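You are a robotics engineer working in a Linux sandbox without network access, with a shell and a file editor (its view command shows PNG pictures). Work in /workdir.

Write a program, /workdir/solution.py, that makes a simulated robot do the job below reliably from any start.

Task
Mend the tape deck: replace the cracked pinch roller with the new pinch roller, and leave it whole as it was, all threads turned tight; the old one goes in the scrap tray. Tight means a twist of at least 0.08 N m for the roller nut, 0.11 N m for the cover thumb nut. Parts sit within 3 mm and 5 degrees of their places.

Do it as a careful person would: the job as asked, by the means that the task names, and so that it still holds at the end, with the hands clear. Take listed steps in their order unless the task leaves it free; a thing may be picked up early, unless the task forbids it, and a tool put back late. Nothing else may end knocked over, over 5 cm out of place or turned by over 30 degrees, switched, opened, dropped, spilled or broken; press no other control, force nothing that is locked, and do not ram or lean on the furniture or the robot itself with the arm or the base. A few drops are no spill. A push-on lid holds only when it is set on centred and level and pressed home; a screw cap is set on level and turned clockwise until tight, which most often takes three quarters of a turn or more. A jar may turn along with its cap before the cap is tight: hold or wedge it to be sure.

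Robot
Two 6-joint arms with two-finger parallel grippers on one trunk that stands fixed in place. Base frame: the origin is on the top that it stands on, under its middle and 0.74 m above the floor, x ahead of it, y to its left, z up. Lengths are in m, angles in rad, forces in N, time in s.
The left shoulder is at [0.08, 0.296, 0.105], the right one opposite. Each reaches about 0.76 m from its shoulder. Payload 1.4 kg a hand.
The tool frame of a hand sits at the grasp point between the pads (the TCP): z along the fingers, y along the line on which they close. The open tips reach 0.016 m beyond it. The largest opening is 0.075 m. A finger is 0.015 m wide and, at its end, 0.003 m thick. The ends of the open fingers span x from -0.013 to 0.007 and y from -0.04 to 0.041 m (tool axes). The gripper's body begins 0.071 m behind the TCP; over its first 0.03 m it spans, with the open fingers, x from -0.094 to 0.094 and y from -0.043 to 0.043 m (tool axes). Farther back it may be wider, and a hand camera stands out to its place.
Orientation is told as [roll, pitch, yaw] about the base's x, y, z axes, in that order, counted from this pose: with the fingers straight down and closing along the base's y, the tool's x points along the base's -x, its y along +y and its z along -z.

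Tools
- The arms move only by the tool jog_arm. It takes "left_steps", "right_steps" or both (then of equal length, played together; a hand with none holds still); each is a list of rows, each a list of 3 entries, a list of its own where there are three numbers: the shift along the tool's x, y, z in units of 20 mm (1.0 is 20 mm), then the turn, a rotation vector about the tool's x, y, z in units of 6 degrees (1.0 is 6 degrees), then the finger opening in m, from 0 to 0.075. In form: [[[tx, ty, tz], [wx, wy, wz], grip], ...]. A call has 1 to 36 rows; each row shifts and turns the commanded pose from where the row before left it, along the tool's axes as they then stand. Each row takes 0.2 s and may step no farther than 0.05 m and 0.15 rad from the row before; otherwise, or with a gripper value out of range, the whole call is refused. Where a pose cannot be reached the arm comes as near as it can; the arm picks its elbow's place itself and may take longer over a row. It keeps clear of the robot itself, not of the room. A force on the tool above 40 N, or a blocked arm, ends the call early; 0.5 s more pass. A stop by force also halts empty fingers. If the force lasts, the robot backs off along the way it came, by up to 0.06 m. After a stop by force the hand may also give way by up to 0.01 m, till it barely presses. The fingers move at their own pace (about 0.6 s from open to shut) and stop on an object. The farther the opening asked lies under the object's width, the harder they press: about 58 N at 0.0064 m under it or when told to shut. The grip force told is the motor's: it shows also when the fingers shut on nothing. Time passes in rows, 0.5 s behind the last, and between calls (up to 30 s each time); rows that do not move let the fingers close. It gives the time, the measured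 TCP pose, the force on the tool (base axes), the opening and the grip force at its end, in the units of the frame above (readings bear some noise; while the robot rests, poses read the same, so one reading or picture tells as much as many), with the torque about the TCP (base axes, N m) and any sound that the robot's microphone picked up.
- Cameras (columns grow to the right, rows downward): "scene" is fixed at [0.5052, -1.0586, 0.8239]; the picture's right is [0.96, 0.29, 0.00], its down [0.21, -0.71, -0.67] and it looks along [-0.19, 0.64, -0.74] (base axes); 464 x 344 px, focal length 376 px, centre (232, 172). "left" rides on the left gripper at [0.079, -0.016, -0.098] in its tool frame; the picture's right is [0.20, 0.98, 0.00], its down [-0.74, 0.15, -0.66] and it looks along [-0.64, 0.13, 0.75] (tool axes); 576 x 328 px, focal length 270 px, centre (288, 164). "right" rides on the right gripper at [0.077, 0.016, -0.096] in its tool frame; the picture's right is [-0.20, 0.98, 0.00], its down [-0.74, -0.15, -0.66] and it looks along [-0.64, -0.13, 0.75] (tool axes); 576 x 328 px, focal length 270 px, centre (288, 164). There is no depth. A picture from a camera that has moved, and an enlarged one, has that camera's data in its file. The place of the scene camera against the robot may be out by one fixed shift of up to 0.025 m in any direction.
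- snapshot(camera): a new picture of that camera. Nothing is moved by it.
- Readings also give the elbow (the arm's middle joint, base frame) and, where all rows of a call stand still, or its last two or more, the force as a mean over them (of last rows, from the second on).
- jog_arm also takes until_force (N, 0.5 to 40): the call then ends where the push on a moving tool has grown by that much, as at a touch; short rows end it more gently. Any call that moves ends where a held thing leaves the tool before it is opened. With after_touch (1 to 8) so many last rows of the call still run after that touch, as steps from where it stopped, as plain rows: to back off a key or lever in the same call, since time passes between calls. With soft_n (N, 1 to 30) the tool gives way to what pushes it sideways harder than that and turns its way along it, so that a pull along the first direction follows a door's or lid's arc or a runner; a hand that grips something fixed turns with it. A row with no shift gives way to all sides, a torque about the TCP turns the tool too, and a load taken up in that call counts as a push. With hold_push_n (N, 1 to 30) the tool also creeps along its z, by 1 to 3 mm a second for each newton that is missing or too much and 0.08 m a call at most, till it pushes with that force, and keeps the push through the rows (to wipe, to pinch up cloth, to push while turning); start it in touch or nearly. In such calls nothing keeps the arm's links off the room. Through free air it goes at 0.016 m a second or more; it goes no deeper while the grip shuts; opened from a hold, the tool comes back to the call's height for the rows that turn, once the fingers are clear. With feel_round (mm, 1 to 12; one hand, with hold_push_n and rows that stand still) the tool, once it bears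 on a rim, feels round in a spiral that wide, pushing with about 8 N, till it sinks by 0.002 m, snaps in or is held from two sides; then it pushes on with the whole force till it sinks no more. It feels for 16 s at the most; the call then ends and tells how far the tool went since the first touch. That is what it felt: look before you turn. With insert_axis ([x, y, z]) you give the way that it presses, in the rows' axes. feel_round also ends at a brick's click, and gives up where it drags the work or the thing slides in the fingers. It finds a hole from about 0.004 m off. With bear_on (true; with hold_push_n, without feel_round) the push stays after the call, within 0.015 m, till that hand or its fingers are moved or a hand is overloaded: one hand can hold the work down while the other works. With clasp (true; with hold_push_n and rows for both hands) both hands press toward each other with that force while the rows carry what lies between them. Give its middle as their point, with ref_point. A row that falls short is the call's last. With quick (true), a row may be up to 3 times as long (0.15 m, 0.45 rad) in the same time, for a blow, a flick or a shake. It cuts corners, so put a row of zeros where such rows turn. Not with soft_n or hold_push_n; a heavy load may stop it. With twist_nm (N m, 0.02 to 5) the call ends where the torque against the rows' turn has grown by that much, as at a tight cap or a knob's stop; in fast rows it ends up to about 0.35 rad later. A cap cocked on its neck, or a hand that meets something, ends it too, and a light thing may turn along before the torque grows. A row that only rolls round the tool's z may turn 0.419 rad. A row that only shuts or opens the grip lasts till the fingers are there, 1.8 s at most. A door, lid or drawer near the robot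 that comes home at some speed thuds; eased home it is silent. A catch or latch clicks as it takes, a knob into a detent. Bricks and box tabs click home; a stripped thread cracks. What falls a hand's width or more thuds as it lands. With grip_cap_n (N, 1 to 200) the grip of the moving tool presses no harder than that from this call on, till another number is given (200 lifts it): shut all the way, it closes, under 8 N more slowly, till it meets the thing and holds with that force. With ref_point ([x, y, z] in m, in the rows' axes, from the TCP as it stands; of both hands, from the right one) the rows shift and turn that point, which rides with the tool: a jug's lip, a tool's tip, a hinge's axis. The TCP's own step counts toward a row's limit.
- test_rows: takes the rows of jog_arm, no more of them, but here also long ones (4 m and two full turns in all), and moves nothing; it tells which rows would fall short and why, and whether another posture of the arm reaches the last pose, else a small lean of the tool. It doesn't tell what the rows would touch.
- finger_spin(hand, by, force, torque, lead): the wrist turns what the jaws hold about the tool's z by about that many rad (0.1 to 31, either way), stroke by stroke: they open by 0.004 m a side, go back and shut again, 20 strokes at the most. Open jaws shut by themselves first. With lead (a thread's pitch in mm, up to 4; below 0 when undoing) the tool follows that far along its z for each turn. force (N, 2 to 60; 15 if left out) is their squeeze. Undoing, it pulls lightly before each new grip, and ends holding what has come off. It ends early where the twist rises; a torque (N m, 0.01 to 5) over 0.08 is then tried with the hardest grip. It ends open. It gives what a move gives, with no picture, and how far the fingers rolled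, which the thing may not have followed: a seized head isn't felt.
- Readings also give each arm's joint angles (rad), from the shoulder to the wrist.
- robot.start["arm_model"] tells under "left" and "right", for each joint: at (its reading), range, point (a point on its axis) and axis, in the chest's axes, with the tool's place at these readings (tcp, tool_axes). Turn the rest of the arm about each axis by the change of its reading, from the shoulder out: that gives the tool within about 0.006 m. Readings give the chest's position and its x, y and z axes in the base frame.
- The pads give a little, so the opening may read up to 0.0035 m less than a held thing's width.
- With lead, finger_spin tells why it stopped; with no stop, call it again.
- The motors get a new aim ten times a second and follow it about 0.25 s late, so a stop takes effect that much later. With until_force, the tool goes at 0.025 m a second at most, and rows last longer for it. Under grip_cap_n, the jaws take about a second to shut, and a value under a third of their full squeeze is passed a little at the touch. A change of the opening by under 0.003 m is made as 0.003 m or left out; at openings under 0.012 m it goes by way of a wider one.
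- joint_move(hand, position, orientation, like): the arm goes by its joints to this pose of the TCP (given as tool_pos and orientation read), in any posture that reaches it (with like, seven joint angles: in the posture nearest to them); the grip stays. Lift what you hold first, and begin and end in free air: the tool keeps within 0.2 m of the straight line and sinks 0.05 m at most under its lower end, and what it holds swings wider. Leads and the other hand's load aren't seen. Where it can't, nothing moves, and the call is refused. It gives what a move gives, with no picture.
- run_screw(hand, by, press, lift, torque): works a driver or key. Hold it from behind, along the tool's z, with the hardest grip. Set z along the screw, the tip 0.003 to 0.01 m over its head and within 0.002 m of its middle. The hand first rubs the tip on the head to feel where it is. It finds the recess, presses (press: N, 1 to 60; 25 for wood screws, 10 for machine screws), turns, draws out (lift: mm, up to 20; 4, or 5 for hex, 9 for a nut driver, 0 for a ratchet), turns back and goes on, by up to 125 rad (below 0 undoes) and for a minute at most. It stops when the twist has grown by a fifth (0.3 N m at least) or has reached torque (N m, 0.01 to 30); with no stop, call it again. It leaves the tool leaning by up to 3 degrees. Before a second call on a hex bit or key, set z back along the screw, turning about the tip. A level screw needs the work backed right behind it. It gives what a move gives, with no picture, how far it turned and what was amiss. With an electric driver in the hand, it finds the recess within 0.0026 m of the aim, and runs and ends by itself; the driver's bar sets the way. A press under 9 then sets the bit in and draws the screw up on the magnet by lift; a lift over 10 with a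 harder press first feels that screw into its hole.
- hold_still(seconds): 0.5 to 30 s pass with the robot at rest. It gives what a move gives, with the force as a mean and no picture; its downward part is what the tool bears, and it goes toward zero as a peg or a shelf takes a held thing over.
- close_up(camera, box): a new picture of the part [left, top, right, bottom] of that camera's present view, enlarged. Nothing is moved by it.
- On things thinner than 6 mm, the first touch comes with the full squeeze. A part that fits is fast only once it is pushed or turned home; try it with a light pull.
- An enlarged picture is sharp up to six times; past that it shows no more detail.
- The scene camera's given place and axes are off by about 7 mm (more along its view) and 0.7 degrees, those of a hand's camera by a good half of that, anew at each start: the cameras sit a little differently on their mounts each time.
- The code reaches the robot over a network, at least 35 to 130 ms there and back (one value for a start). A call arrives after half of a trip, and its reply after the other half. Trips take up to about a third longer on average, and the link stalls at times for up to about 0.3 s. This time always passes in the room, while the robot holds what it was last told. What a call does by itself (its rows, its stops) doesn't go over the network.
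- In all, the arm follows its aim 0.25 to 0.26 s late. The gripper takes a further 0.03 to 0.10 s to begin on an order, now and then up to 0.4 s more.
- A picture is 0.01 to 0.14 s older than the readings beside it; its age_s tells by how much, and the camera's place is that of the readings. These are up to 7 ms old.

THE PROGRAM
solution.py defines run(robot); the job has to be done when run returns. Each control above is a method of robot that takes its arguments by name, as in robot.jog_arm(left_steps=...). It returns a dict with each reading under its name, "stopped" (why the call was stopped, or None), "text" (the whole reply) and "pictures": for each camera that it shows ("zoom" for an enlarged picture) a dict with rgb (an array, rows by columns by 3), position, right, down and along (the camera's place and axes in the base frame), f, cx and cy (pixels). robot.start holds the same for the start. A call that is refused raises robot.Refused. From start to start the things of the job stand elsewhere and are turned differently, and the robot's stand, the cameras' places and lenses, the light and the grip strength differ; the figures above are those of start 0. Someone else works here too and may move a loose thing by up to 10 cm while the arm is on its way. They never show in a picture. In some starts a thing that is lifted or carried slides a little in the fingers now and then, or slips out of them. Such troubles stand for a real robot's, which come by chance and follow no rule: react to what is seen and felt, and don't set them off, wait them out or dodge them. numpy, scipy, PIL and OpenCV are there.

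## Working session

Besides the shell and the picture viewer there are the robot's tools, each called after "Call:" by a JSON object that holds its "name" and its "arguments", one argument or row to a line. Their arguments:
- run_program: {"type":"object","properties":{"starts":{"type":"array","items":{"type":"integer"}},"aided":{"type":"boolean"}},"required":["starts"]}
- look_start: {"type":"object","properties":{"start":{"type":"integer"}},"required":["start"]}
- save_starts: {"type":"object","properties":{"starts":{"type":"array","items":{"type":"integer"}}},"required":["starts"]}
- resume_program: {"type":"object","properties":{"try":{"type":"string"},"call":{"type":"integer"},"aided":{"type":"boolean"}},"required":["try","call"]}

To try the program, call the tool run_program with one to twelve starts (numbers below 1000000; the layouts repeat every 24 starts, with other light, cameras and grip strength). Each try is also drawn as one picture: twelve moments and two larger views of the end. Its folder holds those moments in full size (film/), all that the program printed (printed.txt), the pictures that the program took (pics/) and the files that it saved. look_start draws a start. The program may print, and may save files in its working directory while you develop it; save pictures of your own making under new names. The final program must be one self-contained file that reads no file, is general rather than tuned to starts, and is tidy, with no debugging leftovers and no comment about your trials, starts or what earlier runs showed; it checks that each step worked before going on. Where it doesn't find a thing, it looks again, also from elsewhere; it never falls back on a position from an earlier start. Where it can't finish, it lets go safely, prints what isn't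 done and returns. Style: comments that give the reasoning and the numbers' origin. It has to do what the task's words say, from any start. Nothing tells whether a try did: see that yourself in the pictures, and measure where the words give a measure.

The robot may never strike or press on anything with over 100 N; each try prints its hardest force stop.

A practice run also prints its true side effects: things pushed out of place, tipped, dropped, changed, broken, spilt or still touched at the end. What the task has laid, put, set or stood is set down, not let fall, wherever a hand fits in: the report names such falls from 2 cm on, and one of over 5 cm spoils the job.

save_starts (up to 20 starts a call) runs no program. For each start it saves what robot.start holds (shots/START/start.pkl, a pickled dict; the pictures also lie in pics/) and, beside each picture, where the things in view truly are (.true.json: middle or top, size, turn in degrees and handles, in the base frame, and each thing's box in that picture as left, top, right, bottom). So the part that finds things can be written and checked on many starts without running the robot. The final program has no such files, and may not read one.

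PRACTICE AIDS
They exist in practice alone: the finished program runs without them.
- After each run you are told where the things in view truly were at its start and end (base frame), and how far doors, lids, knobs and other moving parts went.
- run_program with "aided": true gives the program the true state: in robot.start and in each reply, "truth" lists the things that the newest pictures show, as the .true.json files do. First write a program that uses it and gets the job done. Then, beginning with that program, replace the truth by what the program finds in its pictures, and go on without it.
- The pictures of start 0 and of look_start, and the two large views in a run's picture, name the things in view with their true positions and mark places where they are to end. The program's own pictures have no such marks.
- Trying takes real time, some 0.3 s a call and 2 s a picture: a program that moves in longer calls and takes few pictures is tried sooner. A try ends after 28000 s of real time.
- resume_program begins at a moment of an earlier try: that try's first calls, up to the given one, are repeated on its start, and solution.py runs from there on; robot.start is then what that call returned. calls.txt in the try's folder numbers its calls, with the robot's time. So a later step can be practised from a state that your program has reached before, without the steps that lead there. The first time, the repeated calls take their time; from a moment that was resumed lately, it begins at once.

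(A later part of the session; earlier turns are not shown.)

```bash
cd /workdir && sed -n 1460,1835p solution.py
```

```text
        """Moves the carried thing straight along its pin; gives the height that its underside got to."""
        here = self.eyes.pose_of(self.carried)
        self.move(self.holding_at((*here[:2, 3], height), heading(here)), slack=1, pace=pace, dither=0.7)
        return self.eyes.pose_of(self.carried)[2, 3]

    def draw_off(self):
        """Lifts the carried thing off its pin, if that is under it."""
        thing = self.carried
        for _ in range(4):
            pose = self.eyes.pose_of(thing)
            if not thing.overhangs_pin(pose) or pose[2, 3] > thing.clear - 4 * MM:
                return
            self.slide(thing.clear, pace=(5 if thing is self.cover else 2.5) * MM)
        self.release()
        raise Lost(f'the {thing.name} sticks on its pin')

    # ------------------------------------------------------------ putting

    def let_go(self):
        thing = self.carried
        pose = self.eyes.pose_of(thing)
        thing.place = pose if thing.askew else level(pose[:3, 3], heading(pose))
        thing.held, self.carried = None, None

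    def release(self):
        opening = self.carried.opening
        self.let_go()
        self.arm.set_grip(opening)

    def lowered(self, pose, floor):
        """The pose at the height where the carried thing or a finger touches the floor."""
        corners = np.vstack([apply(self.carried.held, self.carried.solid), *hand_solids(self.arm.opening)[1:]])
        return raised(pose, floor - apply(pose, corners)[:, 2].min())

    def stand_up(self):
        """Lays a ring that was taken askew on the cover, where the hand has room to lean 45 degrees. So it
        goes from its top onto its edge, and from there onto its foot; the last 12 degrees it tips by itself."""
        ring, stand = self.carried, self.cover.top()
        slant = np.arctan2(-ring.held[0, 2], -ring.held[2, 2])
        if not ring.BOSS:
            slant = wrapped(2 * slant) / 2
        aim = np.sign(slant) * 90 * DEG * np.ceil((abs(slant) - 57 * DEG) / (90 * DEG))
        lean = np.clip(aim - slant, -45 * DEG, 45 * DEG) * (ring.span == ring.width)
        # The hand leans farthest with its wrist to the left of the arm. Where it need not lean now,
        # the ring's top is turned that way for the next grip.
        pointer = (0, 0, -1) if abs(lean) > 20 * DEG else ring.held[:3, 2]
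        left = level((0, 0, 0), self.arm.easy_yaw(stand) + 105 * DEG)[:3, 0]
        ways = sorted((leaning(yaw, lean) for yaw in self.yaws_at(stand)), key=lambda way: -apply(way, pointer) @ left)
        poses = [self.lowered(frame(stand - apply(way @ ring.held, ring.middle)) @ way, stand[2]) for way in ways]
        pose = self.choose(list(filter(self.arm.reaches, poses))[:3], ring, stand[2], lambda pose: raised(pose, 0.02))
        self.travel(raised(pose, 0.012))
        self.eyes.look()
        self.move(raised(pose, -4 * MM), slack=0.02, pace=3 * MM)
        self.release()
        self.move(raised(pose, 0.035), pace=8 * MM)
        self.travel(upright(stand + [0, 0, 0.06], yaw_of(pose)), WIDE)
        self.eyes.look()
        if not self.eyes.examine(ring, [level(stand)]):
            raise Lost(f'the {ring.name} is lost')

    def set_down(self):
        """Stands the carried thing on its berth."""
        thing = self.carried
        if thing.askew and thing is not self.cover:
            return self.stand_up()
        point, yaw, thing.askew = thing.berth, thing.berth_yaw, False
        if yaw is None:
            ways = [self.holding_at(point, yaw) for yaw in self.yaws_at(point)]
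            yaw = heading(self.choose(ways, thing, point[2], lambda pose: raised(pose, 0.03)) @ thing.held)
        self.travel(self.holding_at(point + [0, 0, 0.012], yaw))
        self.eyes.look(refit=True)
        self.eyes.measure_held(thing)
        # 3 mm past the surface presses with about 2 N.
        self.move(self.holding_at(point - [0, 0, 3 * MM], yaw), slack=0.03, pace=3 * MM)
        self.release()
        thing.place[2, 3] = point[2]
        self.eyes.look()
        self.sight(thing)

    def line_up(self, target):
        """Looks and trims in turn till a picture shows the carried thing at the target."""
        thing = self.carried
        for _ in range(5):
            self.eyes.look()
            self.eyes.measure_held(thing)
            error = difference(target, self.eyes.pose_of(thing))
            if np.linalg.norm(error[:2]) < 0.55 * MM and abs(error[2]) < 1.2 * MM and abs(error[5]) < thing.yaw_within:
                return
            self.arm.trim(target, thing.held, 0.35 * MM, 0.7 * thing.yaw_within)
            self.check_hold()

    def lower_home(self):
        """Lowers the carried thing from just over its pin, by ever firmer pushes; tells whether it is down."""
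        arm, thing = self.arm, self.carried
        depth = self.eyes.pose_of(thing)[2, 3] - thing.tip + 5 * MM
        arm.follow(np.linspace(arm.joints, arm.sinking(depth), 6)[1:])
        self.check_hold()
        if self.eyes.pose_of(thing)[2, 3] < thing.tip - 1.3 * MM:
            if any(self.slide(thing.rest - push * MM) < thing.rest + 1 * MM for push in (2, 4, 7)):
                return True
        # It may have slid in the fingers on the way, and be down all the same.
        self.eyes.look()
        self.eyes.measure_held(thing)
        return self.eyes.pose_of(thing)[2, 3] < thing.rest + 1 * MM

    def put_on(self, yaw):
        """Puts the carried thing on its pin. The tip's chamfer catches a miss of 1.2 mm; where the thing
        lands on the tip all the same, it is lifted and tried round about. If it has also slid or
        pivoted in the fingers, it is set down for a new grip instead."""
        arm, thing, gripped = self.arm, self.carried, self.carried.held
        self.travel(self.holding_at((*thing.home[:2], thing.clear + 2 * MM), yaw))
        self.eyes.look(refit=True)
        self.eyes.measure_held(thing)
        ring = [1.2 * MM * np.array([np.cos(angle), np.sin(angle)]) for angle in np.arange(6) * 140 * DEG]
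        for miss in [0, 0, *ring]:
            over = np.r_[thing.home[:2] + miss, thing.tip + 2 * MM]
            self.move(self.holding_at(over, yaw), pace=4 * MM)
            # The shoulder alone moves the hand on an arc, which strays on the way down to the tip.
            stray = (arm.pose(arm.sinking(2.5 * MM)) @ thing.held - arm.pose() @ thing.held)[:3, 3] * [1, 1, 0]
            self.line_up(level(over - stray, yaw))
            if self.lower_home():
                self.release()
                self.eyes.look()
                if not self.eyes.gauge(thing, [thing.rest]):
                    raise Lost(f'the {thing.name} is lost')
                return
            if np.linalg.norm(difference(thing.held, gripped) / np.repeat([2 * MM, 3 * DEG], 3)) > 1:
                self.draw_off()
                return self.set_down()
            self.slide(thing.tip + 5 * MM)
        raise Blocked(f'the {thing.name} does not go on')

    def put_in_tray(self):
        """So far out the hand has to lean; rolled aside, it reaches farthest."""
        arm, eyes, thing = self.arm, self.eyes, self.carried
        for _ in range(4):
            point = self.tray[:3, 3] - 0.01 * level((0, 0, 0), arm.easy_yaw(self.tray[:3, 3]))[:3, 0]
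            ways = [self.lowered(arm.reached(upright(point + [0, 0, 0.025], yaw)), TRAY_FLOOR)
                    for yaw in self.yaws_at(point)]
            pose = self.choose(ways, thing, 0, lambda pose: raised(pose, 0.05))
            self.travel(raised(pose, 0.05))
            eyes.picture = eyes.snapshot()
            score, tray = eyes.search_tray(self.tray[:3, 3], 0.06)
            if score < 0.7:
                self.find_tray()
                continue
            moved, self.tray = np.linalg.norm(tray[:2, 3] - self.tray[:2, 3]), tray
            if moved < 0.015:
                self.move(raised(pose, -5 * MM), slack=0.025, pace=6 * MM)
                self.release()
                thing.place[2, 3] = TRAY_FLOOR
                self.move(raised(pose, 0.04), pace=0.012)
                eyes.picture = eyes.snapshot()
                return self.sight(thing, 0.04)
        raise Failure('the scrap tray does not stay in its place')

    def in_tray(self, thing):
        x, y, z = apply(inverse(self.tray), thing.place[:3, 3])
        return abs(x) < 0.055 and abs(y) < 0.04 and z < 0.012

    def shift(self, thing, put, arrived):
        """Takes a thing and puts it. If it has been moved or slips, it is sought and taken again.
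        What was taken at a slant, or twice did not get there, is set down for a better grip."""
        lost, setbacks, trouble = thing.place is None, 0, f'the {thing.name} does not stay in its place'
        for _ in range(16):
            try:
                if lost:
                    self.hunt(thing)
                    lost = False
                if self.carried is None:
                    if arrived():
                        return
                    self.take(thing)
                    setbacks = 0
                if thing is self.cover or not thing.askew:
                    self.draw_off()
                if setbacks % 3 == 2 or thing.askew or lean_of(inverse(thing.held)) > 8 * DEG:
                    self.set_down()
                else:
                    put()
            except Lost as error:
                lost, setbacks, trouble = self.carried is None, setbacks + 1, error
        raise Failure(trouble)

    def retire(self):
        """Leaves what the hand still holds on its pin, its berth or else what is under it, and lifts the hand clear."""
        thing = self.carried
        if thing is not None:
            point = self.eyes.pose_of(thing)[:3, 3]
            if np.linalg.norm(point[:2] - thing.home[:2]) > 3 * MM or point[2] > thing.tip - 2 * MM:
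                with suppress(Failure):
                    self.set_down()
        if self.carried is not None:
            self.arm.move(self.lowered(self.arm.pose(), 0), pace=4 * MM, until_force=10)
            self.release()
        here = self.arm.pose()
        self.arm.move(raised(here, max(self.CEILING - here[2, 3], 0)))

    # ------------------------------------------------------------ threads

    def stroke(self, nut, angle, spin=0.25, **options):
        """Turns the gripped nut about its stud, following the thread. Gives the turns that it made."""
        arm, axis = self.arm, frame(nut.home)
        start = arm.pose()
        poses = [raised(axis @ level((0, 0, 0), turned) @ inverse(axis) @ start, nut.pitch * turned / (2 * np.pi))
                 for turned in ramp(angle, spin)]
        arm.move(*poses, pace=1, spin=1, **options)
        self.check_grip(nut)
        return (self.roll(nut, arm.pose()) - self.roll(nut, start)) / (2 * np.pi)

    def roll(self, nut, pose):
        """The hand's yaw at a stud, counted without a jump over the wrist's range."""
        middle = self.arm.easy_yaw(nut.home)
        return middle + wrapped(yaw_of(pose) - middle)

    def regrip(self, nut, yaw):
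        """Opens and swings back to the yaw over the nut: in a fast swing the hand strays by 10 mm."""
        arm = self.arm
        arm.set_grip(nut.opening)
        arm.regain()
        now, lift, target = self.roll(nut, arm.pose()), nut.height + 2 * MM, self.grasp(nut, yaw)
        over = [raised(self.grasp(nut, now + turned), lift) for turned in (0, 0, *ramp(yaw - now, 0.42), yaw - now)]
        self.move(*over, *(raised(target, lift * share) for share in (0.5, 0.1, -0.1)), pace=1, spin=1)
        arm.recentre()
        self.settle(target, 1.5 * MM, 10 * DEG)

    def comes_up(self):
        """A light pull: a nut in its thread rises by under 1 mm, a free one goes with the hand."""
        arm = self.arm
        start, joints = arm.pose(), arm.joints
        arm.follow(np.linspace(joints, arm.sinking(-7 * MM), 5)[1:])
        rise = arm.pose()[2, 3] - start[2, 3]
        if rise < 1.8 * MM:
            arm.follow(joints[None])
        return rise >= 1.8 * MM

    def unscrew(self, nut):
        """Ends with the free nut in the fingers."""
        arm = self.arm
        self.reach_for(nut)
        yaw = arm.easy_yaw(nut.home)
        nut.place[:2, 3] = nut.home[:2]
        low, high = arm.roll_range(self.grasp(nut, 0)[:3, 3])
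        turns = max((nut.place[2, 3] - nut.home[2]) / nut.pitch, 0)
        stops = 0
        for strokes in range(24):
            self.close_on(nut, 55 if strokes < 2 else 25)       # a tight nut would slip in a light grip
            if turns > nut.TURNS - 0.5:
                held = inverse(arm.pose()) @ level(nut.place[:3, 3], yaw)
                held[1, 3] = 0      # the fingers have centred it
                if self.comes_up():
                    nut.held, self.carried = held, nut
                    return
            # Near the top, a nut that turns hard is a free one jammed on its stud. The wrist's own
            # friction may read as such a twist, so the limit is widened after each stop.
            limit = {'twist_nm': 0.15 + 0.06 * stops} if turns > nut.TURNS - 1.3 else {}
            # It comes free after 6.1 turns; spun on much farther, it may climb off its stud.
            angle = min(high - yaw, 2 * np.pi * max(nut.TURNS + 0.3 - turns, 0.3))
            turns += self.stroke(nut, angle, **limit)
            stops += arm.reading['stopped'] is not None
            nut.place[2, 3] = min(nut.home[2] + nut.pitch * turns, nut.rest)
            yaw = low
            self.regrip(nut, yaw)
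        raise Failure(f'the {nut.name} does not come off')

    def screw_on(self, nut):
        """Runs a nut that rests on its stud down, with a light press and a grip that slips before a
        thread takes harm, and tightens it. Tells whether it did, or else jammed or spun on top."""
        arm = self.arm
        low, high = arm.roll_range(self.grasp(nut, 0)[:3, 3])
        turns, stops = 0.0, 0
        self.regrip(nut, high)
        while turns < nut.TURNS + 3 and stops < 5:
            twist = 0.12 + 0.05 * min(stops, 2)
            self.close_on(nut, 160 * twist)         # the pads slip at 0.009 N m for each newton
            turned = -self.stroke(nut, low - high, 0.15 if turns < 1 or stops else 0.25, press=2.5, twist_nm=twist)
            stopped = arm.reading['stopped'] is not None
            turns, stops = turns + turned, stops + stopped
            nut.place = level((*nut.home[:2], max(nut.place[2, 3] - nut.pitch * turned, nut.home[2])))
            self.regrip(nut, high)
            self.eyes.look()
            seen = self.eyes.gauge(nut, [nut.place[2, 3]])
            nut.place[:2, 3] = nut.home[:2]
            # The camera tells the height to 1.5 mm only: it is the twist that proves the seat.
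            due = stopped and (turns > nut.TURNS - 0.3 or stops > 2) or turns > nut.TURNS + 1.2
            if due and nut.place[2, 3] < nut.home[2] + 2.5 * MM:
                if self.tighten(nut, low):
                    return True
                self.regrip(nut, high)
            elif seen and turns > 4 and nut.place[2, 3] > nut.rest - 1 * MM:
                break
        return False

    def tighten(self, nut, low):
        """The seat gives like a spring, by 0.012 N m a degree: the nut is turned on in small steps, down to
        the yaw low, till two readings pass its twist by nearly twice the 0.07 N m that they may err by."""
        arm, twists, enough = self.arm, [0], nut.twist + 0.13
        self.regrip(nut, arm.easy_yaw(nut.home) + 50 * DEG)
        self.close_on(nut, 45)
        while min(twists[-2:]) < enough and self.roll(nut, arm.pose()) > low + 15 * DEG and len(twists) < 30:
            self.stroke(nut, -6 * DEG)
            twists.append(arm.reading['right_moment'][2])
        arm.set_grip(nut.opening)
        return min(twists[-2:]) >= enough


# ---------------------------------------------------------------- the job

class Job:
    """The steps of the leaflet. What comes off is parked on the deck, where its height is known."""

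    def __init__(self, robot):
        self.cover = Cover()
        self.left_nut = Nut('left thumb nut', (11.0, 2.7), 13, (*STUDS[0], 110), 123, (-66, 64), 0.8, 0.11)
        self.right_nut = Nut('right thumb nut', (11.0, 2.7), 13, (*STUDS[1], 110), 123, (66, 64), 0.8, 0.11)
        self.roller_nut = Nut('roller nut', (11.5, 3.3), 11.3, (*SPINDLE, 93.7), 102, (118, -14), 1.0, 0.08)
        self.spacer = Ring('spacer', (10.5, 3.4), 6.8, (*SPINDLE, 86.6), 102, (120, 72))
        self.old_roller = Ring('cracked roller', (16, 8.1), 13, (*SPINDLE, 73.5), 102, (-125, -10))
        self.new_roller = Ring('new roller', (16, 8.1, 3.3), 13, (*SPINDLE, 73.5), 102, (-125, -10))
        self.new_roller.place = None
        self.hand = Hand(robot, self.cover, [self.left_nut, self.right_nut, self.roller_nut, self.spacer,
                                             self.old_roller, self.new_roller])

    def park(self, part):
        self.hand.shift(part, self.hand.set_down,
                        lambda: np.linalg.norm(part.place[:3, 3] - part.berth) < 0.015 and not part.askew)

    def scrap(self, part):
        self.hand.find_tray()
        self.hand.shift(part, self.hand.put_in_tray, lambda: self.hand.in_tray(part))

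    def mount(self, part, yaw):
        self.hand.shift(part, lambda: self.hand.put_on(yaw),
                        lambda: part.on_pin() and part.place[2, 3] < part.rest + 2.5 * MM)

    def fasten(self, nut):
        """A nut that does not run down is taken off, looked at and started anew."""
        hand = self.hand
        for _ in range(4):
            self.mount(nut, hand.arm.easy_yaw(nut.home) + 30 * DEG)
            with suppress(Lost):
                if hand.screw_on(nut):
                    return
                self.park(nut)
            hand.hunt(nut)
        raise Failure(f'the {nut.name} does not run down its thread')

    def steps(self):
        return [('find the deck', self.hand.find_deck),
                ('measure the arm against the deck', self.hand.calibrate),
                ('take off the left thumb nut', lambda: self.park(self.left_nut)),
                ('take off the right thumb nut', lambda: self.park(self.right_nut)),
                ('take off the cover', lambda: self.park(self.cover)),
                ('take off the roller nut', lambda: self.park(self.roller_nut)),
                ('take off the spacer', lambda: self.park(self.spacer)),
                ('put the cracked roller in the scrap tray', lambda: self.scrap(self.old_roller)),
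                ('put on the new roller', lambda: self.mount(self.new_roller, 90 * DEG)),
                ('put on the spacer', lambda: self.mount(self.spacer, 90 * DEG)),
                ('screw on the roller nut', lambda: self.fasten(self.roller_nut)),
                ('put on the cover', lambda: self.mount(self.cover, 0)),
                ('screw on the left thumb nut', lambda: self.fasten(self.left_nut)),
                ('screw on the right thumb nut', lambda: self.fasten(self.right_nut))]


def run(robot):
    job = Job(robot)
    steps = job.steps()
    try:
        while steps:
            steps[0][1]()
            del steps[0]
        print('The pinch roller is replaced, and all three nuts are tight.')
    except (Failure, robot.Refused) as trouble:
        print(f'Stopped: {trouble}. Not done:', '; '.join(name for name, _ in steps))
    with suppress(robot.Refused):
        job.hand.retire()
```

```bash
cd /workdir && sed -n 596,850p solution.py
```

```text
# ---------------------------------------------------------------- the arm

class Arm:
    """Moves the right hand to true poses, given in the deck frame.

    The motors' readings are out by a fixed angle at each joint. These angles and the deck's
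    place are fitted to the hand poses seen in pictures; what is left over at the latest
    picture is added as a local correction.
    """
    ROW = 0.2
    # The soft wrist joints follow their command this much later than the big ones (s).
    DELAY = np.array([0, 0, 0, 0.14, 0.14, 0.14])
    STIFFNESS = np.array([80, 80, 80, 10, 10, 10])      # N m a radian, from pushes on the deck
    MARGIN = 0.035          # room at a joint's end for the command to lead the joint
    # The elbow is straight at 0.25 rad. Kept bent, it also keeps the upper arm off the deck's studs.
    LEAST_BEND = 0.8

    def __init__(self, robot):
        self.robot = robot
        self.kinematics = Kinematics(robot.start)
        self.offsets = np.zeros(6)
        self.deck = np.eye(4)
        self.correction = np.zeros(6)
        self.sightings = []
        self.take(robot.start)
        self.command = self.joints.copy()
        self.goal = self.joints.copy()
        self.grip = min(self.opening, WIDE)
        self.adrift = False
        self.bias = np.zeros(6)         # what trims have added to the command since the last free move
        self.sticking = np.array([1.4, 1.2, 1.4, 1.3, 1.7, 1.5])     # in units of the sliding friction

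    def take(self, reply):
        """Keeps a reply's readings. Angles read to 0.1 degree only, so the place is matched exactly."""
        self.reading = reply
        self.opening = reply['right_width']
        rough = np.array(reply['right_joint angles'])[Kinematics.JOINTS]
        self.joints = self.kinematics.solve(read_pose(reply), rough, rough - 0.02, rough + 0.02)
        return reply

    def model(self, joints):
        return inverse(self.deck) @ self.kinematics.pose(joints + self.offsets)

    def pose(self, joints=None):
        return nudged(self.model(self.joints if joints is None else joints), self.correction)

    def joints_for(self, pose, near=None):
        """The joints' ranges hold both for their readings and for their true angles."""
        low = self.kinematics.low + np.maximum(self.MARGIN + self.offsets, 0.01)
        high = self.kinematics.high - np.maximum(self.MARGIN - self.offsets, 0.01)
        low[2] = self.LEAST_BEND
        near = self.goal if near is None else near
        target = self.deck @ nudged(pose, -self.correction)
        return self.kinematics.solve(target, near + self.offsets, low, high) - self.offsets

    def reached(self, pose):
        """The pose that the hand would truly take for this one."""
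        point = pose[:3, 3]
        halfway = self.easy_yaw(point) + wrapped(yaw_of(pose) - self.easy_yaw(point)) / 2
        return self.pose(self.joints_for(pose, self.joints_for(upright(point, halfway))))

    def reaches(self, pose):
        return np.linalg.norm(difference(self.reached(pose), pose)[3:]) < 2 * DEG

    def shoulder(self):
        return apply(inverse(self.deck), self.kinematics.points[0])

    def reach(self):
        return np.linalg.norm((self.pose(self.goal)[:3, 3] - self.shoulder())[:2])

    def easy_yaw(self, point):
        """The yaw at which the wrist's roll is in the middle of its range: away from the shoulder."""
        away = point - self.shoulder()
        return np.arctan2(away[1], away[0])

    def roll_range(self, point):
        """The lowest and highest yaw at which the hand can stand upright on the point."""
        ends = []
        for step in (-3 * DEG, 3 * DEG):
            yaw, joints = self.easy_yaw(point), self.goal
            while abs(yaw - self.easy_yaw(point)) < 130 * DEG:
                pose = upright(point, yaw + step)
                joints = self.joints_for(pose, joints)
                if abs(difference(self.pose(joints), pose)[5]) > 0.5 * DEG:
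                    break
                yaw += step
            ends.append(yaw)
        return ends

    def friction(self):
        """How far each joint trails its command while it slides (rad), from ramps up and down.
        The shoulder's friction grows with its load, that is with the arm's reach."""
        return np.array([7, 2.5 + 58 * self.reach(), 15, 10.5, 11, 11]) * 1e-3

    def learn(self, seen, refit):
        """Takes in the hand's true pose as a picture showed it."""
        if refit:
            self.sightings.append((self.joints, seen))
            start = self.deck

            def misses(x):
                deck = nudged(start, np.r_[x[6:9], 0, 0, x[9]])
                rows = [difference(deck @ pose, self.kinematics.pose(joints + x[:6]))
                        for joints, pose in self.sightings]
                # Good to 0.5 mm and 0.2 degrees; the big joints are seldom out by over a degree.
                return np.r_[(np.array(rows) / np.repeat([0.5 * MM, 0.2 * DEG], 3)).ravel(),
                             x[:6] / (np.array([1, 0.5, 0.5, 3, 3, 3]) * DEG)]

            x = least_squares(misses, np.r_[self.offsets, np.zeros(4)], x_scale=0.01, loss='soft_l1',
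                              f_scale=2, max_nfev=8).x
            self.offsets, self.deck = x[:6], nudged(start, np.r_[x[6:9], 0, 0, x[9]])
        self.correction = difference(seen, self.model(self.joints))

    def rows(self, commands):
        """Joint commands as relative tool steps, and whether they need quick rows."""
        rows, last, longest = [], self.kinematics.pose(self.command), 0
        for joints in commands:
            pose = self.kinematics.pose(joints)
            step = inverse(last) @ pose
            shift, spin = step[:3, 3], turn_vector(step)
            # A plain row may step 0.05 m and 0.15 rad, a quick one three times as far.
            length = max(np.linalg.norm(shift) / 0.049, np.linalg.norm(spin) / 0.148)
            parts = int(length / 3) + 1
            for k in range(parts):
                rows.append([(turn(-spin * k / parts) @ shift / parts / 0.02).tolist(),
                             (spin / parts / (6 * DEG)).tolist(), float(self.grip)])
            last, longest = pose, max(longest, length)
        return rows, longest > 1

    def leeway(self, poses):
        """The robot keeps well clear of its own body. This is how far it would let the hand stray
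        at the end of a way through the poses, in steps of 4 mm; under zero if it would not get there."""
        path = self.path(poses, 0.1, 0.42)
        count = len(self.rows(path)[0])
        strays = [self.joints_for(nudged(poses[-1], size * MM * way), path[-1])
                  for size in (4, 8) for way in np.vstack([np.eye(6)[:2], -np.eye(6)[:3]])]
        text = self.robot.test_rows(right_steps=self.rows([*path, *strays])[0][:36])['text']
        short = re.search(r'fall short: row (\d+)', text)
        return 4 * MM * ((int(short[1]) - 1 - count) // 5 if short else 2)

    def play(self, commands, **options):
        """Sends joint commands, one a row. Tells whether all were played."""
        commands = np.clip(commands, self.kinematics.low + 0.012, self.kinematics.high - 0.012)
        rows, quick = self.rows(commands)
        self.command = commands[-1]
        if quick:
            options['quick'] = True
        for first in range(0, len(rows), 36):
            reply = self.take(self.robot.jog_arm(right_steps=rows[first:first + 36], **options))
            if reply['stopped'] or 'short by' in reply['text']:
                # The robot has put its command where the hand is, to within the friction.
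                self.command, self.goal, self.adrift = self.joints.copy(), self.joints.copy(), True
                return False
        return True

    def regain(self):
        """After a stop, in free air: shaking brings the joints onto the robot's true command."""
        if self.adrift:
            self.adrift = False
            sizes = np.linspace(2.8, 1.4, 10) * (-1) ** np.arange(10)
            self.play([*(self.command + size * self.friction() for size in sizes), self.command])
            self.command, self.goal = self.joints.copy(), self.joints.copy()

    def path(self, poses, pace, spin):
        """Joints along straight lines through the poses, a row every pace (m) or spin (rad),
        and every 25 mm of height."""
        stops = [self.pose(self.goal)]
        for pose in poses:
            rolls = [wrapped(yaw_of(p) - self.easy_yaw(p[:3, 3])) for p in (stops[-1], pose)]
            if abs(rolls[1] - rolls[0]) > 140 * DEG:        # the short way round may lead past the roll's end
                middle = (stops[-1][:3, 3] + pose[:3, 3]) / 2
                stops.append(upright(middle, self.easy_yaw(middle) + np.mean(rolls)))
            stops.append(pose)
        joints, path = self.goal, []
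        for last, pose in zip(stops, stops[1:]):
            step = difference(pose, last)
            count = 1 + int(max(np.linalg.norm(step[:3]) / pace, np.linalg.norm(step[3:]) / spin, abs(step[2]) / 0.025))
            for k in range(1, count + 1):
                joints = self.joints_for(nudged(last, step * k / count), joints)
                path.append(joints)

    def follow(self, path, dither=0.0, press=0.0, **options):
        """Runs along a joint path. Each command leads its joint by its friction and its delay.
        A dither, in units of the friction, keeps a part from jamming on its pin; press is a
        downward force (N) that the joints keep up on the way."""
        self.goal = path[-1]
        friction = self.friction()
        lead = np.clip(self.command - self.joints, -friction, friction)
        path = np.vstack([self.joints, path, path[-1], path[-1]])
        commands = []
        for k in range(1, len(path) - 1):
            lead = np.clip(lead + friction * (path[k] - path[k - 1]) / 0.002, -friction, friction)
            speed = (path[k + 1] - path[k - 1]) / (2 * self.ROW)
            load = -press * self.kinematics.forward(path[k] + self.offsets)[1][2] / self.STIFFNESS
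            commands.append(path[k] + lead + load + self.DELAY * speed + dither * friction * (-1) ** k)
        return self.play([*commands, self.goal], **options)

    def move(self, *poses, pace=0.025, spin=0.22, **options):
        return self.follow(self.path(poses, pace, spin), **options)

    def recentre(self):
        """After a move in free air. My copy of the robot's command, summed up from relative
        rows, drifts by some mrad in a hundred calls; it shows in what the joints miss their goal by.
        What friction cannot account for is mended at once."""
        miss, sticking = self.joints - self.goal, 1.6 * self.friction()
        self.command = self.command + 0.3 * np.clip(miss, -0.015, 0.015) + miss - np.clip(miss, -sticking, sticking)
        self.bias = np.zeros(6)

    def trim(self, target, held=np.eye(4), within=0.5 * MM, yaw_within=3 * DEG):
        """Brings the held frame onto the target's place and yaw, finer than friction lets a plain
        move: a pulse of one row slides a joint by half of what it exceeds its sticking by.
        Only shoulder and wrist are pulsed; what that tilts the hand is slight. A miss of over
        8 mm is not friction's doing, and is not pushed against."""
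        used, told = [1, 3, 4, 5], [0, 1, 2, 5]
        slack = np.array([within, within, max(within, 1 * MM), yaw_within])
        for _ in range(8):
            pose = self.pose() @ held
            error = difference(target, pose)[told]
            if np.linalg.norm(error[:2]) < within and np.all(np.abs(error) < slack) or np.abs(error[:3]).max() > 8 * MM:
                return
            effect = np.array([difference(self.pose(self.joints + 1e-3 * axis) @ held, pose)[told] / 1e-3
                               for axis in np.eye(6)[used]]).T
            wanted, moved = np.zeros(6), np.zeros(6)
            wanted[used] = np.linalg.solve(effect, error * (np.abs(error) > [0, 0, 0.7, 0.7] * slack))
            wanted[used] *= np.linalg.norm(effect * wanted[used] / slack[:, None], axis=0) > 0.55
            self.goal = np.where(wanted != 0, self.joints + wanted, self.goal)
            sticking = self.sticking * self.friction() * np.sign(wanted)
            if not self.play([self.goal + sticking + np.clip(wanted, -0.02, 0.02), self.goal]):
                return
            # A pulse falls short where the joint sticks harder, or its command lies farther back.
            # It does so too where the hand is caught, so the command is mended by 15 mrad at most.
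            moved[used] = np.linalg.solve(effect, difference(self.pose() @ held, pose)[told])
            short = 0.6 * np.clip(wanted - moved, -0.008, 0.008) * (wanted != 0)
            self.sticking = np.clip(self.sticking + 0.7 * short * np.sign(wanted) / self.friction(), 0.8, 2.4)
            short = np.clip(self.bias + short, -0.015, 0.015) - self.bias
            self.command, self.bias = self.command - short, self.bias + short

    def sinking(self, depth):
        """The joints that lower the hand by the shoulder alone. The hand works at about the
        shoulder's height, so this is nearly straight down, and no other joint's friction errs."""
        fall = (self.pose()[2, 3] - self.pose(self.joints + [0, 1e-3, 0, 0, 0, 0])[2, 3]) / 1e-3
        return self.joints + [0, depth / fall, 0, 0, 0, 0]

    def set_grip(self, opening, **options):
        self.grip = opening
        return self.play([self.command], **options)


# ---------------------------------------------------------------- the hand camera

def anywhere(_points):
    return True
```

```bash
cd /workdir && cat dev/build.sh dev/final.sh && wc -l dev/*.py && cat dev/e11.py && sed -n 1,80p dev/harness.py
```

```text
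#!/bin/bash
cd /workdir; cat src/[0-6]*.py dev/harness.py "$@" > solution.py; python3 -m py_compile solution.py && echo built
#!/bin/bash
cd /workdir; cat src/[0-6]*.py | grep -v '# DEV$' > solution.py; python3 -m py_compile solution.py && echo final built
   28 dev/droplib.py
   16 dev/e1.py
   12 dev/e10.py
    4 dev/e11.py
    8 dev/e12.py
    9 dev/e13.py
   22 dev/e14.py
   28 dev/e15.py
   30 dev/e16.py
   10 dev/e17.py
   37 dev/e18.py
    7 dev/e19.py
   12 dev/e2.py
   13 dev/e20.py
   17 dev/e21.py
    4 dev/e22.py
   15 dev/e23.py
   19 dev/e24.py
   21 dev/e3.py
   17 dev/e4.py
   20 dev/e5.py
   58 dev/e6.py
   18 dev/e7.py
   16 dev/e8.py
    9 dev/e9.py
   53 dev/harness.py
   72 dev/xlib.py
  575 total
def main(robot):
    job=fresh(robot)
    try: dosteps(job)
    finally: job.hand.retire()


# ======== dev harness
import pickle, time, traceback
np.set_printoptions(precision=1, suppress=True, linewidth=250)
OUT=open('trace.txt','w')
class Rec:
    def __init__(s,r): s.r=r;s.start=r.start;s.Refused=r.Refused;s.log=[('start',{},r.start)];s.t=0;s.base=0
    def __getattr__(s,name):
        def f(**k):
            r=getattr(s.r,name)(**k);s.t=r.get('time',s.t)
            s.log.append((name,k,dict(r,state=JOB and (JOB.hand.arm.pose(),JOB.hand.eyes.tool_view,JOB.hand.arm.opening))))
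            ex={a:v for a,v in r.items() if not a.startswith(('left_','right_','chest','text','pictures','truth','time','right joints allow','taken','stopped in','stops so')) and v is not None and name not in('close_up','test_rows')}
            if ex: log('   !!',name,str(ex)[:250])
            return r
        return f
    def save(s): pickle.dump(s.log,open('log.pkl','wb'))
REC=None;JOB=None;T0=time.time()
def truth(robot,key='nut'):
    for n,k,r in robot.log[::-1]:
        if 'truth' in r: return [(t['name'][:9],t['centre'],t['yaw'],t['tilt']) for t in r['truth'] if key in t['name'] and 'centre' in t]
def log(*a): print(f'[{REC.base+len(REC.log)-1} {REC.t:.0f}s]',*a,file=OUT,flush=True)
def show(arm,tag,target=None,*more):
    P=arm.pose();r=arm.reading
    tilt=np.degrees(turn_vector(P[:3,:3]@upright((0,0,0),yaw_of(P))[:3,:3].T))[:2]
    log(tag,*(('p',P[:3,3]*1e3) if target is None else('err',difference(P,target)[:3]*1e3)),'yaw %.1f'%np.degrees(yaw_of(P)),'tilt',tilt,'F',*r['right_ft_force'],'M',*r['right_moment'],'w %.1f'%(arm.opening*1e3),r['right_grip_force'],*more)
import io
class Pick(pickle.Pickler):
    def persistent_id(s,o):
        if o is REC: return 'robot'
        if isinstance(o,type) and o.__name__ in CLASSES: return o.__name__
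class Unpick(pickle.Unpickler):
    def persistent_load(s,p): return REC if p=='robot' else globals()[p]
CLASSES='Job Arm Eyes Kinematics Ring Cover Nut Hand Picture'.split()
def savestate(name,job):
    with open(name+'.pkl','wb') as f: Pick(f).dump((job,REC.base+len(REC.log)-1))
    log('STATE',name,'real %.0f'%(time.time()-T0))
def loadstate(f):
    global JOB
    JOB,REC.base=Unpick(open('/workdir/runs/'+f+'.pkl','rb')).load();return JOB
def fresh(robot):
    global JOB
    JOB=Job(robot);return JOB
def dosteps(job,a=0,b=99):
    for i,(name,step) in list(enumerate(job.steps()))[a:b]:
        log('=====',i,name);step();savestate('s%d'%i,job)
def run(robot):
    global REC
    REC=Rec(robot)
    try: main(REC)
    except Exception:
        log(traceback.format_exc()[-900:]);print('EXC',traceback.format_exc().splitlines()[-1])
    finally: REC.save()
```

```bash
cd /workdir && sed -n 395,596p solution.py; cat tmp/t44.py; ls runs | sed 's/_start.*//' | uniq -c | tr '\n' ' '
```

```text
        return score, frame(place[:3, 3] - self.centre) @ pose

# ---------------------------------------------------------------- shapes, in mm, measured from pictures
# Deck frame: the origin is on the table midway between the two cover studs, x runs along the
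# cover from the supply side to the take-up side, y towards the reels, z up.

DECK_TOP = 68.5
REEL_TOP = 73.5
STUDS = ((-69.7, 0.4), (70.1, 0.4))
SPINDLE = (19.8, -3.9)
COVER_FOOT = 69


def deck_outline(eye):
    parts = [rectangle(-78.2, 78.2, -36.2, 36.9, DECK_TOP + 0.2, 5, 1),         # the dark plate
             line((-169, -46.6, DECK_TOP), (169, -46.6, DECK_TOP), (0, -1, 0), 50, 0),
             line((-169, 221.7, DECK_TOP), (169, 221.7, DECK_TOP), (0, 1, 0), 50, 0)]
    for side in (-1, 1):
        reel = circle((88 * side, 138, REEL_TOP), 43.55, 48, 1)
        reel[facing(reel, eye), 2] = DECK_TOP * MM      # its near side shows its foot
        parts += [reel, circle((140 * side, 30, 85.7), 11, 16, 0)]
        if side * eye[0] < 169 * MM:                    # a wooden cheek, seen from the inside
            parts += [line((169.15 * side, -46, DECK_TOP), (169.15 * side, 221, DECK_TOP), (side, 0, 0), 40, -1),
                      line((181.4 * side, -46, 69.85), (181.4 * side, 221, 69.85), (side, 0, 0), 40, 1)]
    return np.vstack(parts)


# The deck's plan, for searching, and what stands on it and can hide its edges.
DECK_PLAN = np.vstack([rectangle(-181.4, 181.4, -46.6, 221.7, 0, 8, 0),
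                       circle((-88, 138, 0), 43.55, 48, 0), circle((88, 138, 0), 43.55, 48, 0)])
DECK_SOLID = box(-182, 182, -47, 222, 0, 70)
FIXTURES = [drum(-70, 0, 5, 68, 123), drum(70, 0, 5, 68, 123), box(-51, -19, 0, 18, 68, 89),
            drum(20, 17, 3, 68, 91), drum(20, -4, 3, 68, 103)]
# The knobs and the reels' hubs look much like loose rings.
KNOBS = [drum(x * side, y, 12, 68, top) for side in (-1, 1) for x, y, top in ((140, 30, 86), (88, 138, 88))]
# The hand also keeps off the reels, the keys along the front, and the leaflet that leans behind the deck.
OBSTACLES = [DECK_SOLID, *FIXTURES, *KNOBS, drum(-88, 138, 45, 68, 74), drum(88, 138, 45, 68, 74),
             box(-170, 170, -62, -47, 0, 60),
             np.vstack([box(-330, 330, 250, 500, 0, 1), box(-330, 330, 330, 500, 269, 270)])]


class Part:
    """A loose part. Its frame lies in the middle of its underside, and its heading is the hand's yaw
    when gripped. place is its pose in the deck frame; while it is carried, held is its pose in the
    tool frame. home is where it belongs. Coming down there it meets its pin at the height tip,
    and at the height clear it is free to go sideways. berth is its own free spot on the deck.
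    It is askew if, after a fall, it does not stand upright on a known floor or on its pin."""
    berth_yaw = None

    def __init__(self, name, home, tip, clear, berth):
        self.name, self.home, self.tip, self.clear = name, np.array(home) * MM, tip * MM, clear * MM
        self.berth = np.r_[berth, DECK_TOP] * MM
        self.place, self.held, self.askew = level(self.home), None, False
        self.grip_across(self.width)

    def grip_across(self, span, gap=15 * MM):
        """Sets what the fingers close to, and how much wider they open."""
        self.span, self.opening = span, min(span + gap, WIDE)

    def on_pin(self):
        return np.linalg.norm(self.place[:2, 3] - self.home[:2]) < 4 * MM and not self.askew

    def pin_heights(self):
        return np.linspace(self.home[2], max(self.tip - 2 * MM, self.rest), 4)

    def radius(self):
        return self.solid[:, 0].max()

    def overhangs_pin(self, pose):
        return np.linalg.norm(pose[:2, 3] - self.home[:2]) < self.radius()

    def corners(self):
        return apply(self.place, self.solid)


class Ring(Part):
    """A round part with a bore; radii are those of the circles on its top."""
    yaws = (0,)
    yaw_within = 4 * DEG
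    BOSS = 0        # the height of a boss under it, which is 4 mm narrower all round

    def __init__(self, name, radii, height, home, tip, berth):
        self.width, self.height = 2 * radii[0] * MM, height * MM
        super().__init__(name, home, tip, tip + 6, berth)
        self.rest = self.home[2]
        self.middle = np.array([0, 0, height + self.BOSS]) / 2 * MM
        self.solid = drum(0, 0, radii[0] + 0.5, 0, height)

        def circles(z, *radii):
            return np.vstack([circle((0, 0, z), radius, int(4 * radius) + 12, 0) for radius in radii])

        self.face = circles(height, *radii)
        self.rims = circles(height, radii[0]), circles(self.BOSS, radii[0])
        self.underside = np.vstack([self.rims[1], circles(0, *radii[1:], *([radii[0] - 4] if self.BOSS else []))])

    def outline(self, eye, whole):
        """Standing, its top tells its place best. Its whole outline is the face that shows, the near
        half of the other rim and the two flanks."""
        if not whole:
            return self.face
        grazing, aside = 0.15 * np.linalg.norm(eye), np.hypot(*eye[:2])
        top, bottom = (rim[facing(rim, eye)] for rim in self.rims)
        parts = [self.face if eye[2] > self.height + grazing else top, self.underside if eye[2] < -grazing else bottom]
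        for side in (-1, 1) if aside > self.width else ():
            out = level((0, 0, 0), np.arctan2(eye[1], eye[0]) + side * np.arccos(self.width / 2 / aside))[:3, 0]
            ends = (out * self.width / 2 / MM + [0, 0, z] for z in (self.BOSS, self.height / MM))
            parts.append(line(*ends, out, int(0.8 * self.height / MM), 0))
        return np.vstack(parts)

    def lying(self, propped):
        """Its poses on a floor: upright, on edge and, where that differs, upside down; also those
        in between if it may be propped against something."""
        for tilt in np.array([0, 30, 55, 90, 125, 150, 180] if propped else [0, 90, 180]) * DEG:
            if tilt < 100 * DEG or self.BOSS:
                sine, cosine = np.sin(tilt), np.cos(tilt)
                height = (self.width * sine + self.height * abs(cosine) + self.BOSS * MM * cosine) / 2
                for yaw in np.linspace(0, 2 * np.pi, max(round(24 * sine), 1), endpoint=False):
                    yield level((0, 0, height), yaw) @ frame(axes=turn([0, tilt, 0])) @ frame(-self.middle)


class Nut(Ring):
    """A ring with a thread, which takes from the boss's side only. Set on its stud, it rests all its
    turns above its seat. twist is what the task calls tight (N m)."""
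    TURNS, BOSS = 6, 3

    def __init__(self, name, radii, height, home, tip, berth, pitch, twist):
        super().__init__(name, radii, height, home, tip, berth)
        self.pitch, self.twist = pitch * MM, twist
        self.rest += self.TURNS * self.pitch


class Cover(Part):
    """The head cover. It is hollow: its top plate meets the studs' tips."""
    width, height, rest = 56 * MM, 41 * MM, COVER_FOOT * MM
    berth_yaw = 90 * DEG        # between the reels
    yaws = np.arange(0, 180, 2) * DEG
    yaw_within = 0.5 * DEG      # 0.6 mm at the studs
    middle = np.array([0, 0, height / 2])
    label, rim = rectangle(-52.1, 52.1, -12.2, 12.2, 42.1, 3, -1), rectangle(-86, 86, -28, 28, 41, 5, 0)
    face = np.vstack([label, rim])
    solid = box(-86, 86, -28, 28, 0, 42)

    def __init__(self):
        super().__init__('head cover', (*np.mean(STUDS, axis=0), COVER_FOOT), 85, 146, (0, 132))

    def outline(self, eye, _whole):
        holes = [circle((x, 0, 41), 3.5, 12, 0) for x in (-70, 70)]
        return np.vstack([self.label, self.rim[~facing(self.rim, eye)], *holes])

    def top(self):
        """The middle of its label."""
        return apply(self.place, (0, 0, 42 * MM))

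    def lying(self, propped):
        """It may come to rest on something, tilted about the middle of its top."""
        for turns in product((0, -15, 15, -30, 30), (0, -7, 7, -14, 14, -21, 21), (0, -4, 4)):
            yield frame((0, 0, self.height), turn(np.array(turns) * DEG)) @ frame((0, 0, -self.height))


# The scrap tray, 130 by 100 mm: points that are red, and a band round it that is not.
TRAY_FLOOR = 4 * MM
TRAY_INSIDE = np.stack(np.meshgrid(np.linspace(-60, 60, 16), np.linspace(-45, 45, 12), [0]), -1).reshape(-1, 3) * MM
TRAY_AROUND = np.vstack([rectangle(-65 - d, 65 + d, -50 - d, 50 + d, 0, 6, 0)[:, :3] for d in (10, 18)])

# A finger's outline in the tool frame, y counted from its inner face: the outer edge
# from the tip upwards, and the inner face's edge across the tip and up its far side.
FINGER_OUTER = np.array([(6.8, 2.76, 16.2), (6.86, 7.71, -12.0), (6.88, 23.29, -49.5)])
FINGER_INNER = np.array([(6.22, 0.07, 15.46), (-4.14, 0.07, 15.62), (-15.7, 0.07, 2.85), (-36.6, 0, -21.7)])
FINGER_ROOT = np.array([(8, 26, -58), (8, 0, -58), (-50, 0, -40)])


def finger_outline(opening):
    parts = []
    for side in (-1, 1):
        outer, inner = ((p + [0, opening / 2 / MM, 0]) * [1, side, 1] for p in (FINGER_OUTER, FINGER_INNER))
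        parts += [line(outer[0], outer[1], (0, side, 0), 20, 1), line(outer[1], outer[2], (0, side, 0), 16, 1)]
        if side < 0 or opening > 0.042:                 # else the camera is behind that inner face
            parts += [line(inner[0], inner[1], (0, -side, 0), 8, 1), line(inner[1], inner[2], (0, -side, 0), 14, 1)]
        parts.append(line(0.9 * outer[0] + 0.1 * inner[0], 0.4 * outer[0] + 0.6 * inner[0], (0.3, 0, 1), 3, 1))
    return np.vstack(parts)


def hand_solids(opening):
    solids = [box(-50, 12, -70, 70, -75, -57)]
    for side in (-1, 1):
        for corners in (np.vstack([FINGER_OUTER[:2], FINGER_INNER]),
                        np.vstack([FINGER_OUTER[1:], FINGER_INNER[2:], FINGER_ROOT])):
            solids.append((corners * MM + [0, opening / 2, 0]) * [1, side, 1])
    return solids


def hand_bodies(opening):
    """For keeping them clear: the fingers, which widen and thicken from their tips, the
    gripper's body, its camera and the wrist."""
    half = opening / 2 / MM
    cuts = [box(back, 7, half, half + thick, z, z)
            for z, back, thick in ((16, -4, 3), (-12, -29, 9), (-40, -52, 22), (-58, -52, 27))]
    fingers = [np.vstack(part) * [1, side, 1] for part in (cuts[:2], cuts[1:]) for side in (-1, 1)]
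    side = max(45, half + 27)
    return [*fingers, box(-62, 10, -side, side, -75, -56), box(-94, 10, -45, 45, -101, -68),
            box(62, 96, 0, 32, -115, -80), drum(-44, 0, 45, -260, -100)]

"""t44.py run starts... : where the close-ups point, in order (S spindle, L/R studs, . elsewhere)"""
import sys,glob,json,numpy as np,itertools
T={'S':(.310,-.397,.10),'L':(.249,-.331,.122),'R':(.348,-.430,.122)}
for st in sys.argv[2:]:
    seq=[]
    for f in sorted(glob.glob(f'runs/{sys.argv[1]}_start{st}/pics/*_zoom.json'),key=lambda f:int(f.split('/')[-1].split('_')[0])):
        d=json.load(open(f))
        ray=np.array(d['along'])+np.array(d['right'])*(288-d['cx'])/d['f']+np.array(d['down'])*(164-d['cy'])/d['f'];ray/=np.linalg.norm(ray)
        m={k:np.linalg.norm(np.cross(np.array(p)-d['position'],ray)) for k,p in T.items()}
        k=min(m,key=m.get);seq.append((k if m[k]<.03 else '.',int(f.split('/')[-1].split('_')[0])))
    print(st,' '.join(f'{k}{len(g)}@{g[0][1]}' for k,g in ((k,list(g)) for k,g in itertools.groupby(seq,lambda x:x[0]))))
      1 002       1 004       1 005       6 006       1 007       1 008       1 009       2 010       4 011       2 012       1 013       1 014       6 015       4 016       1 017      12 018       1 019       1 020       6 021       3 022      10 023       1 024      12 025      11 026      12 027       4 028       8 029       8 030      12 031      12 032      12 033      12 035       8 036       8 037      10 038      12 039      11 040      12 041 
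```

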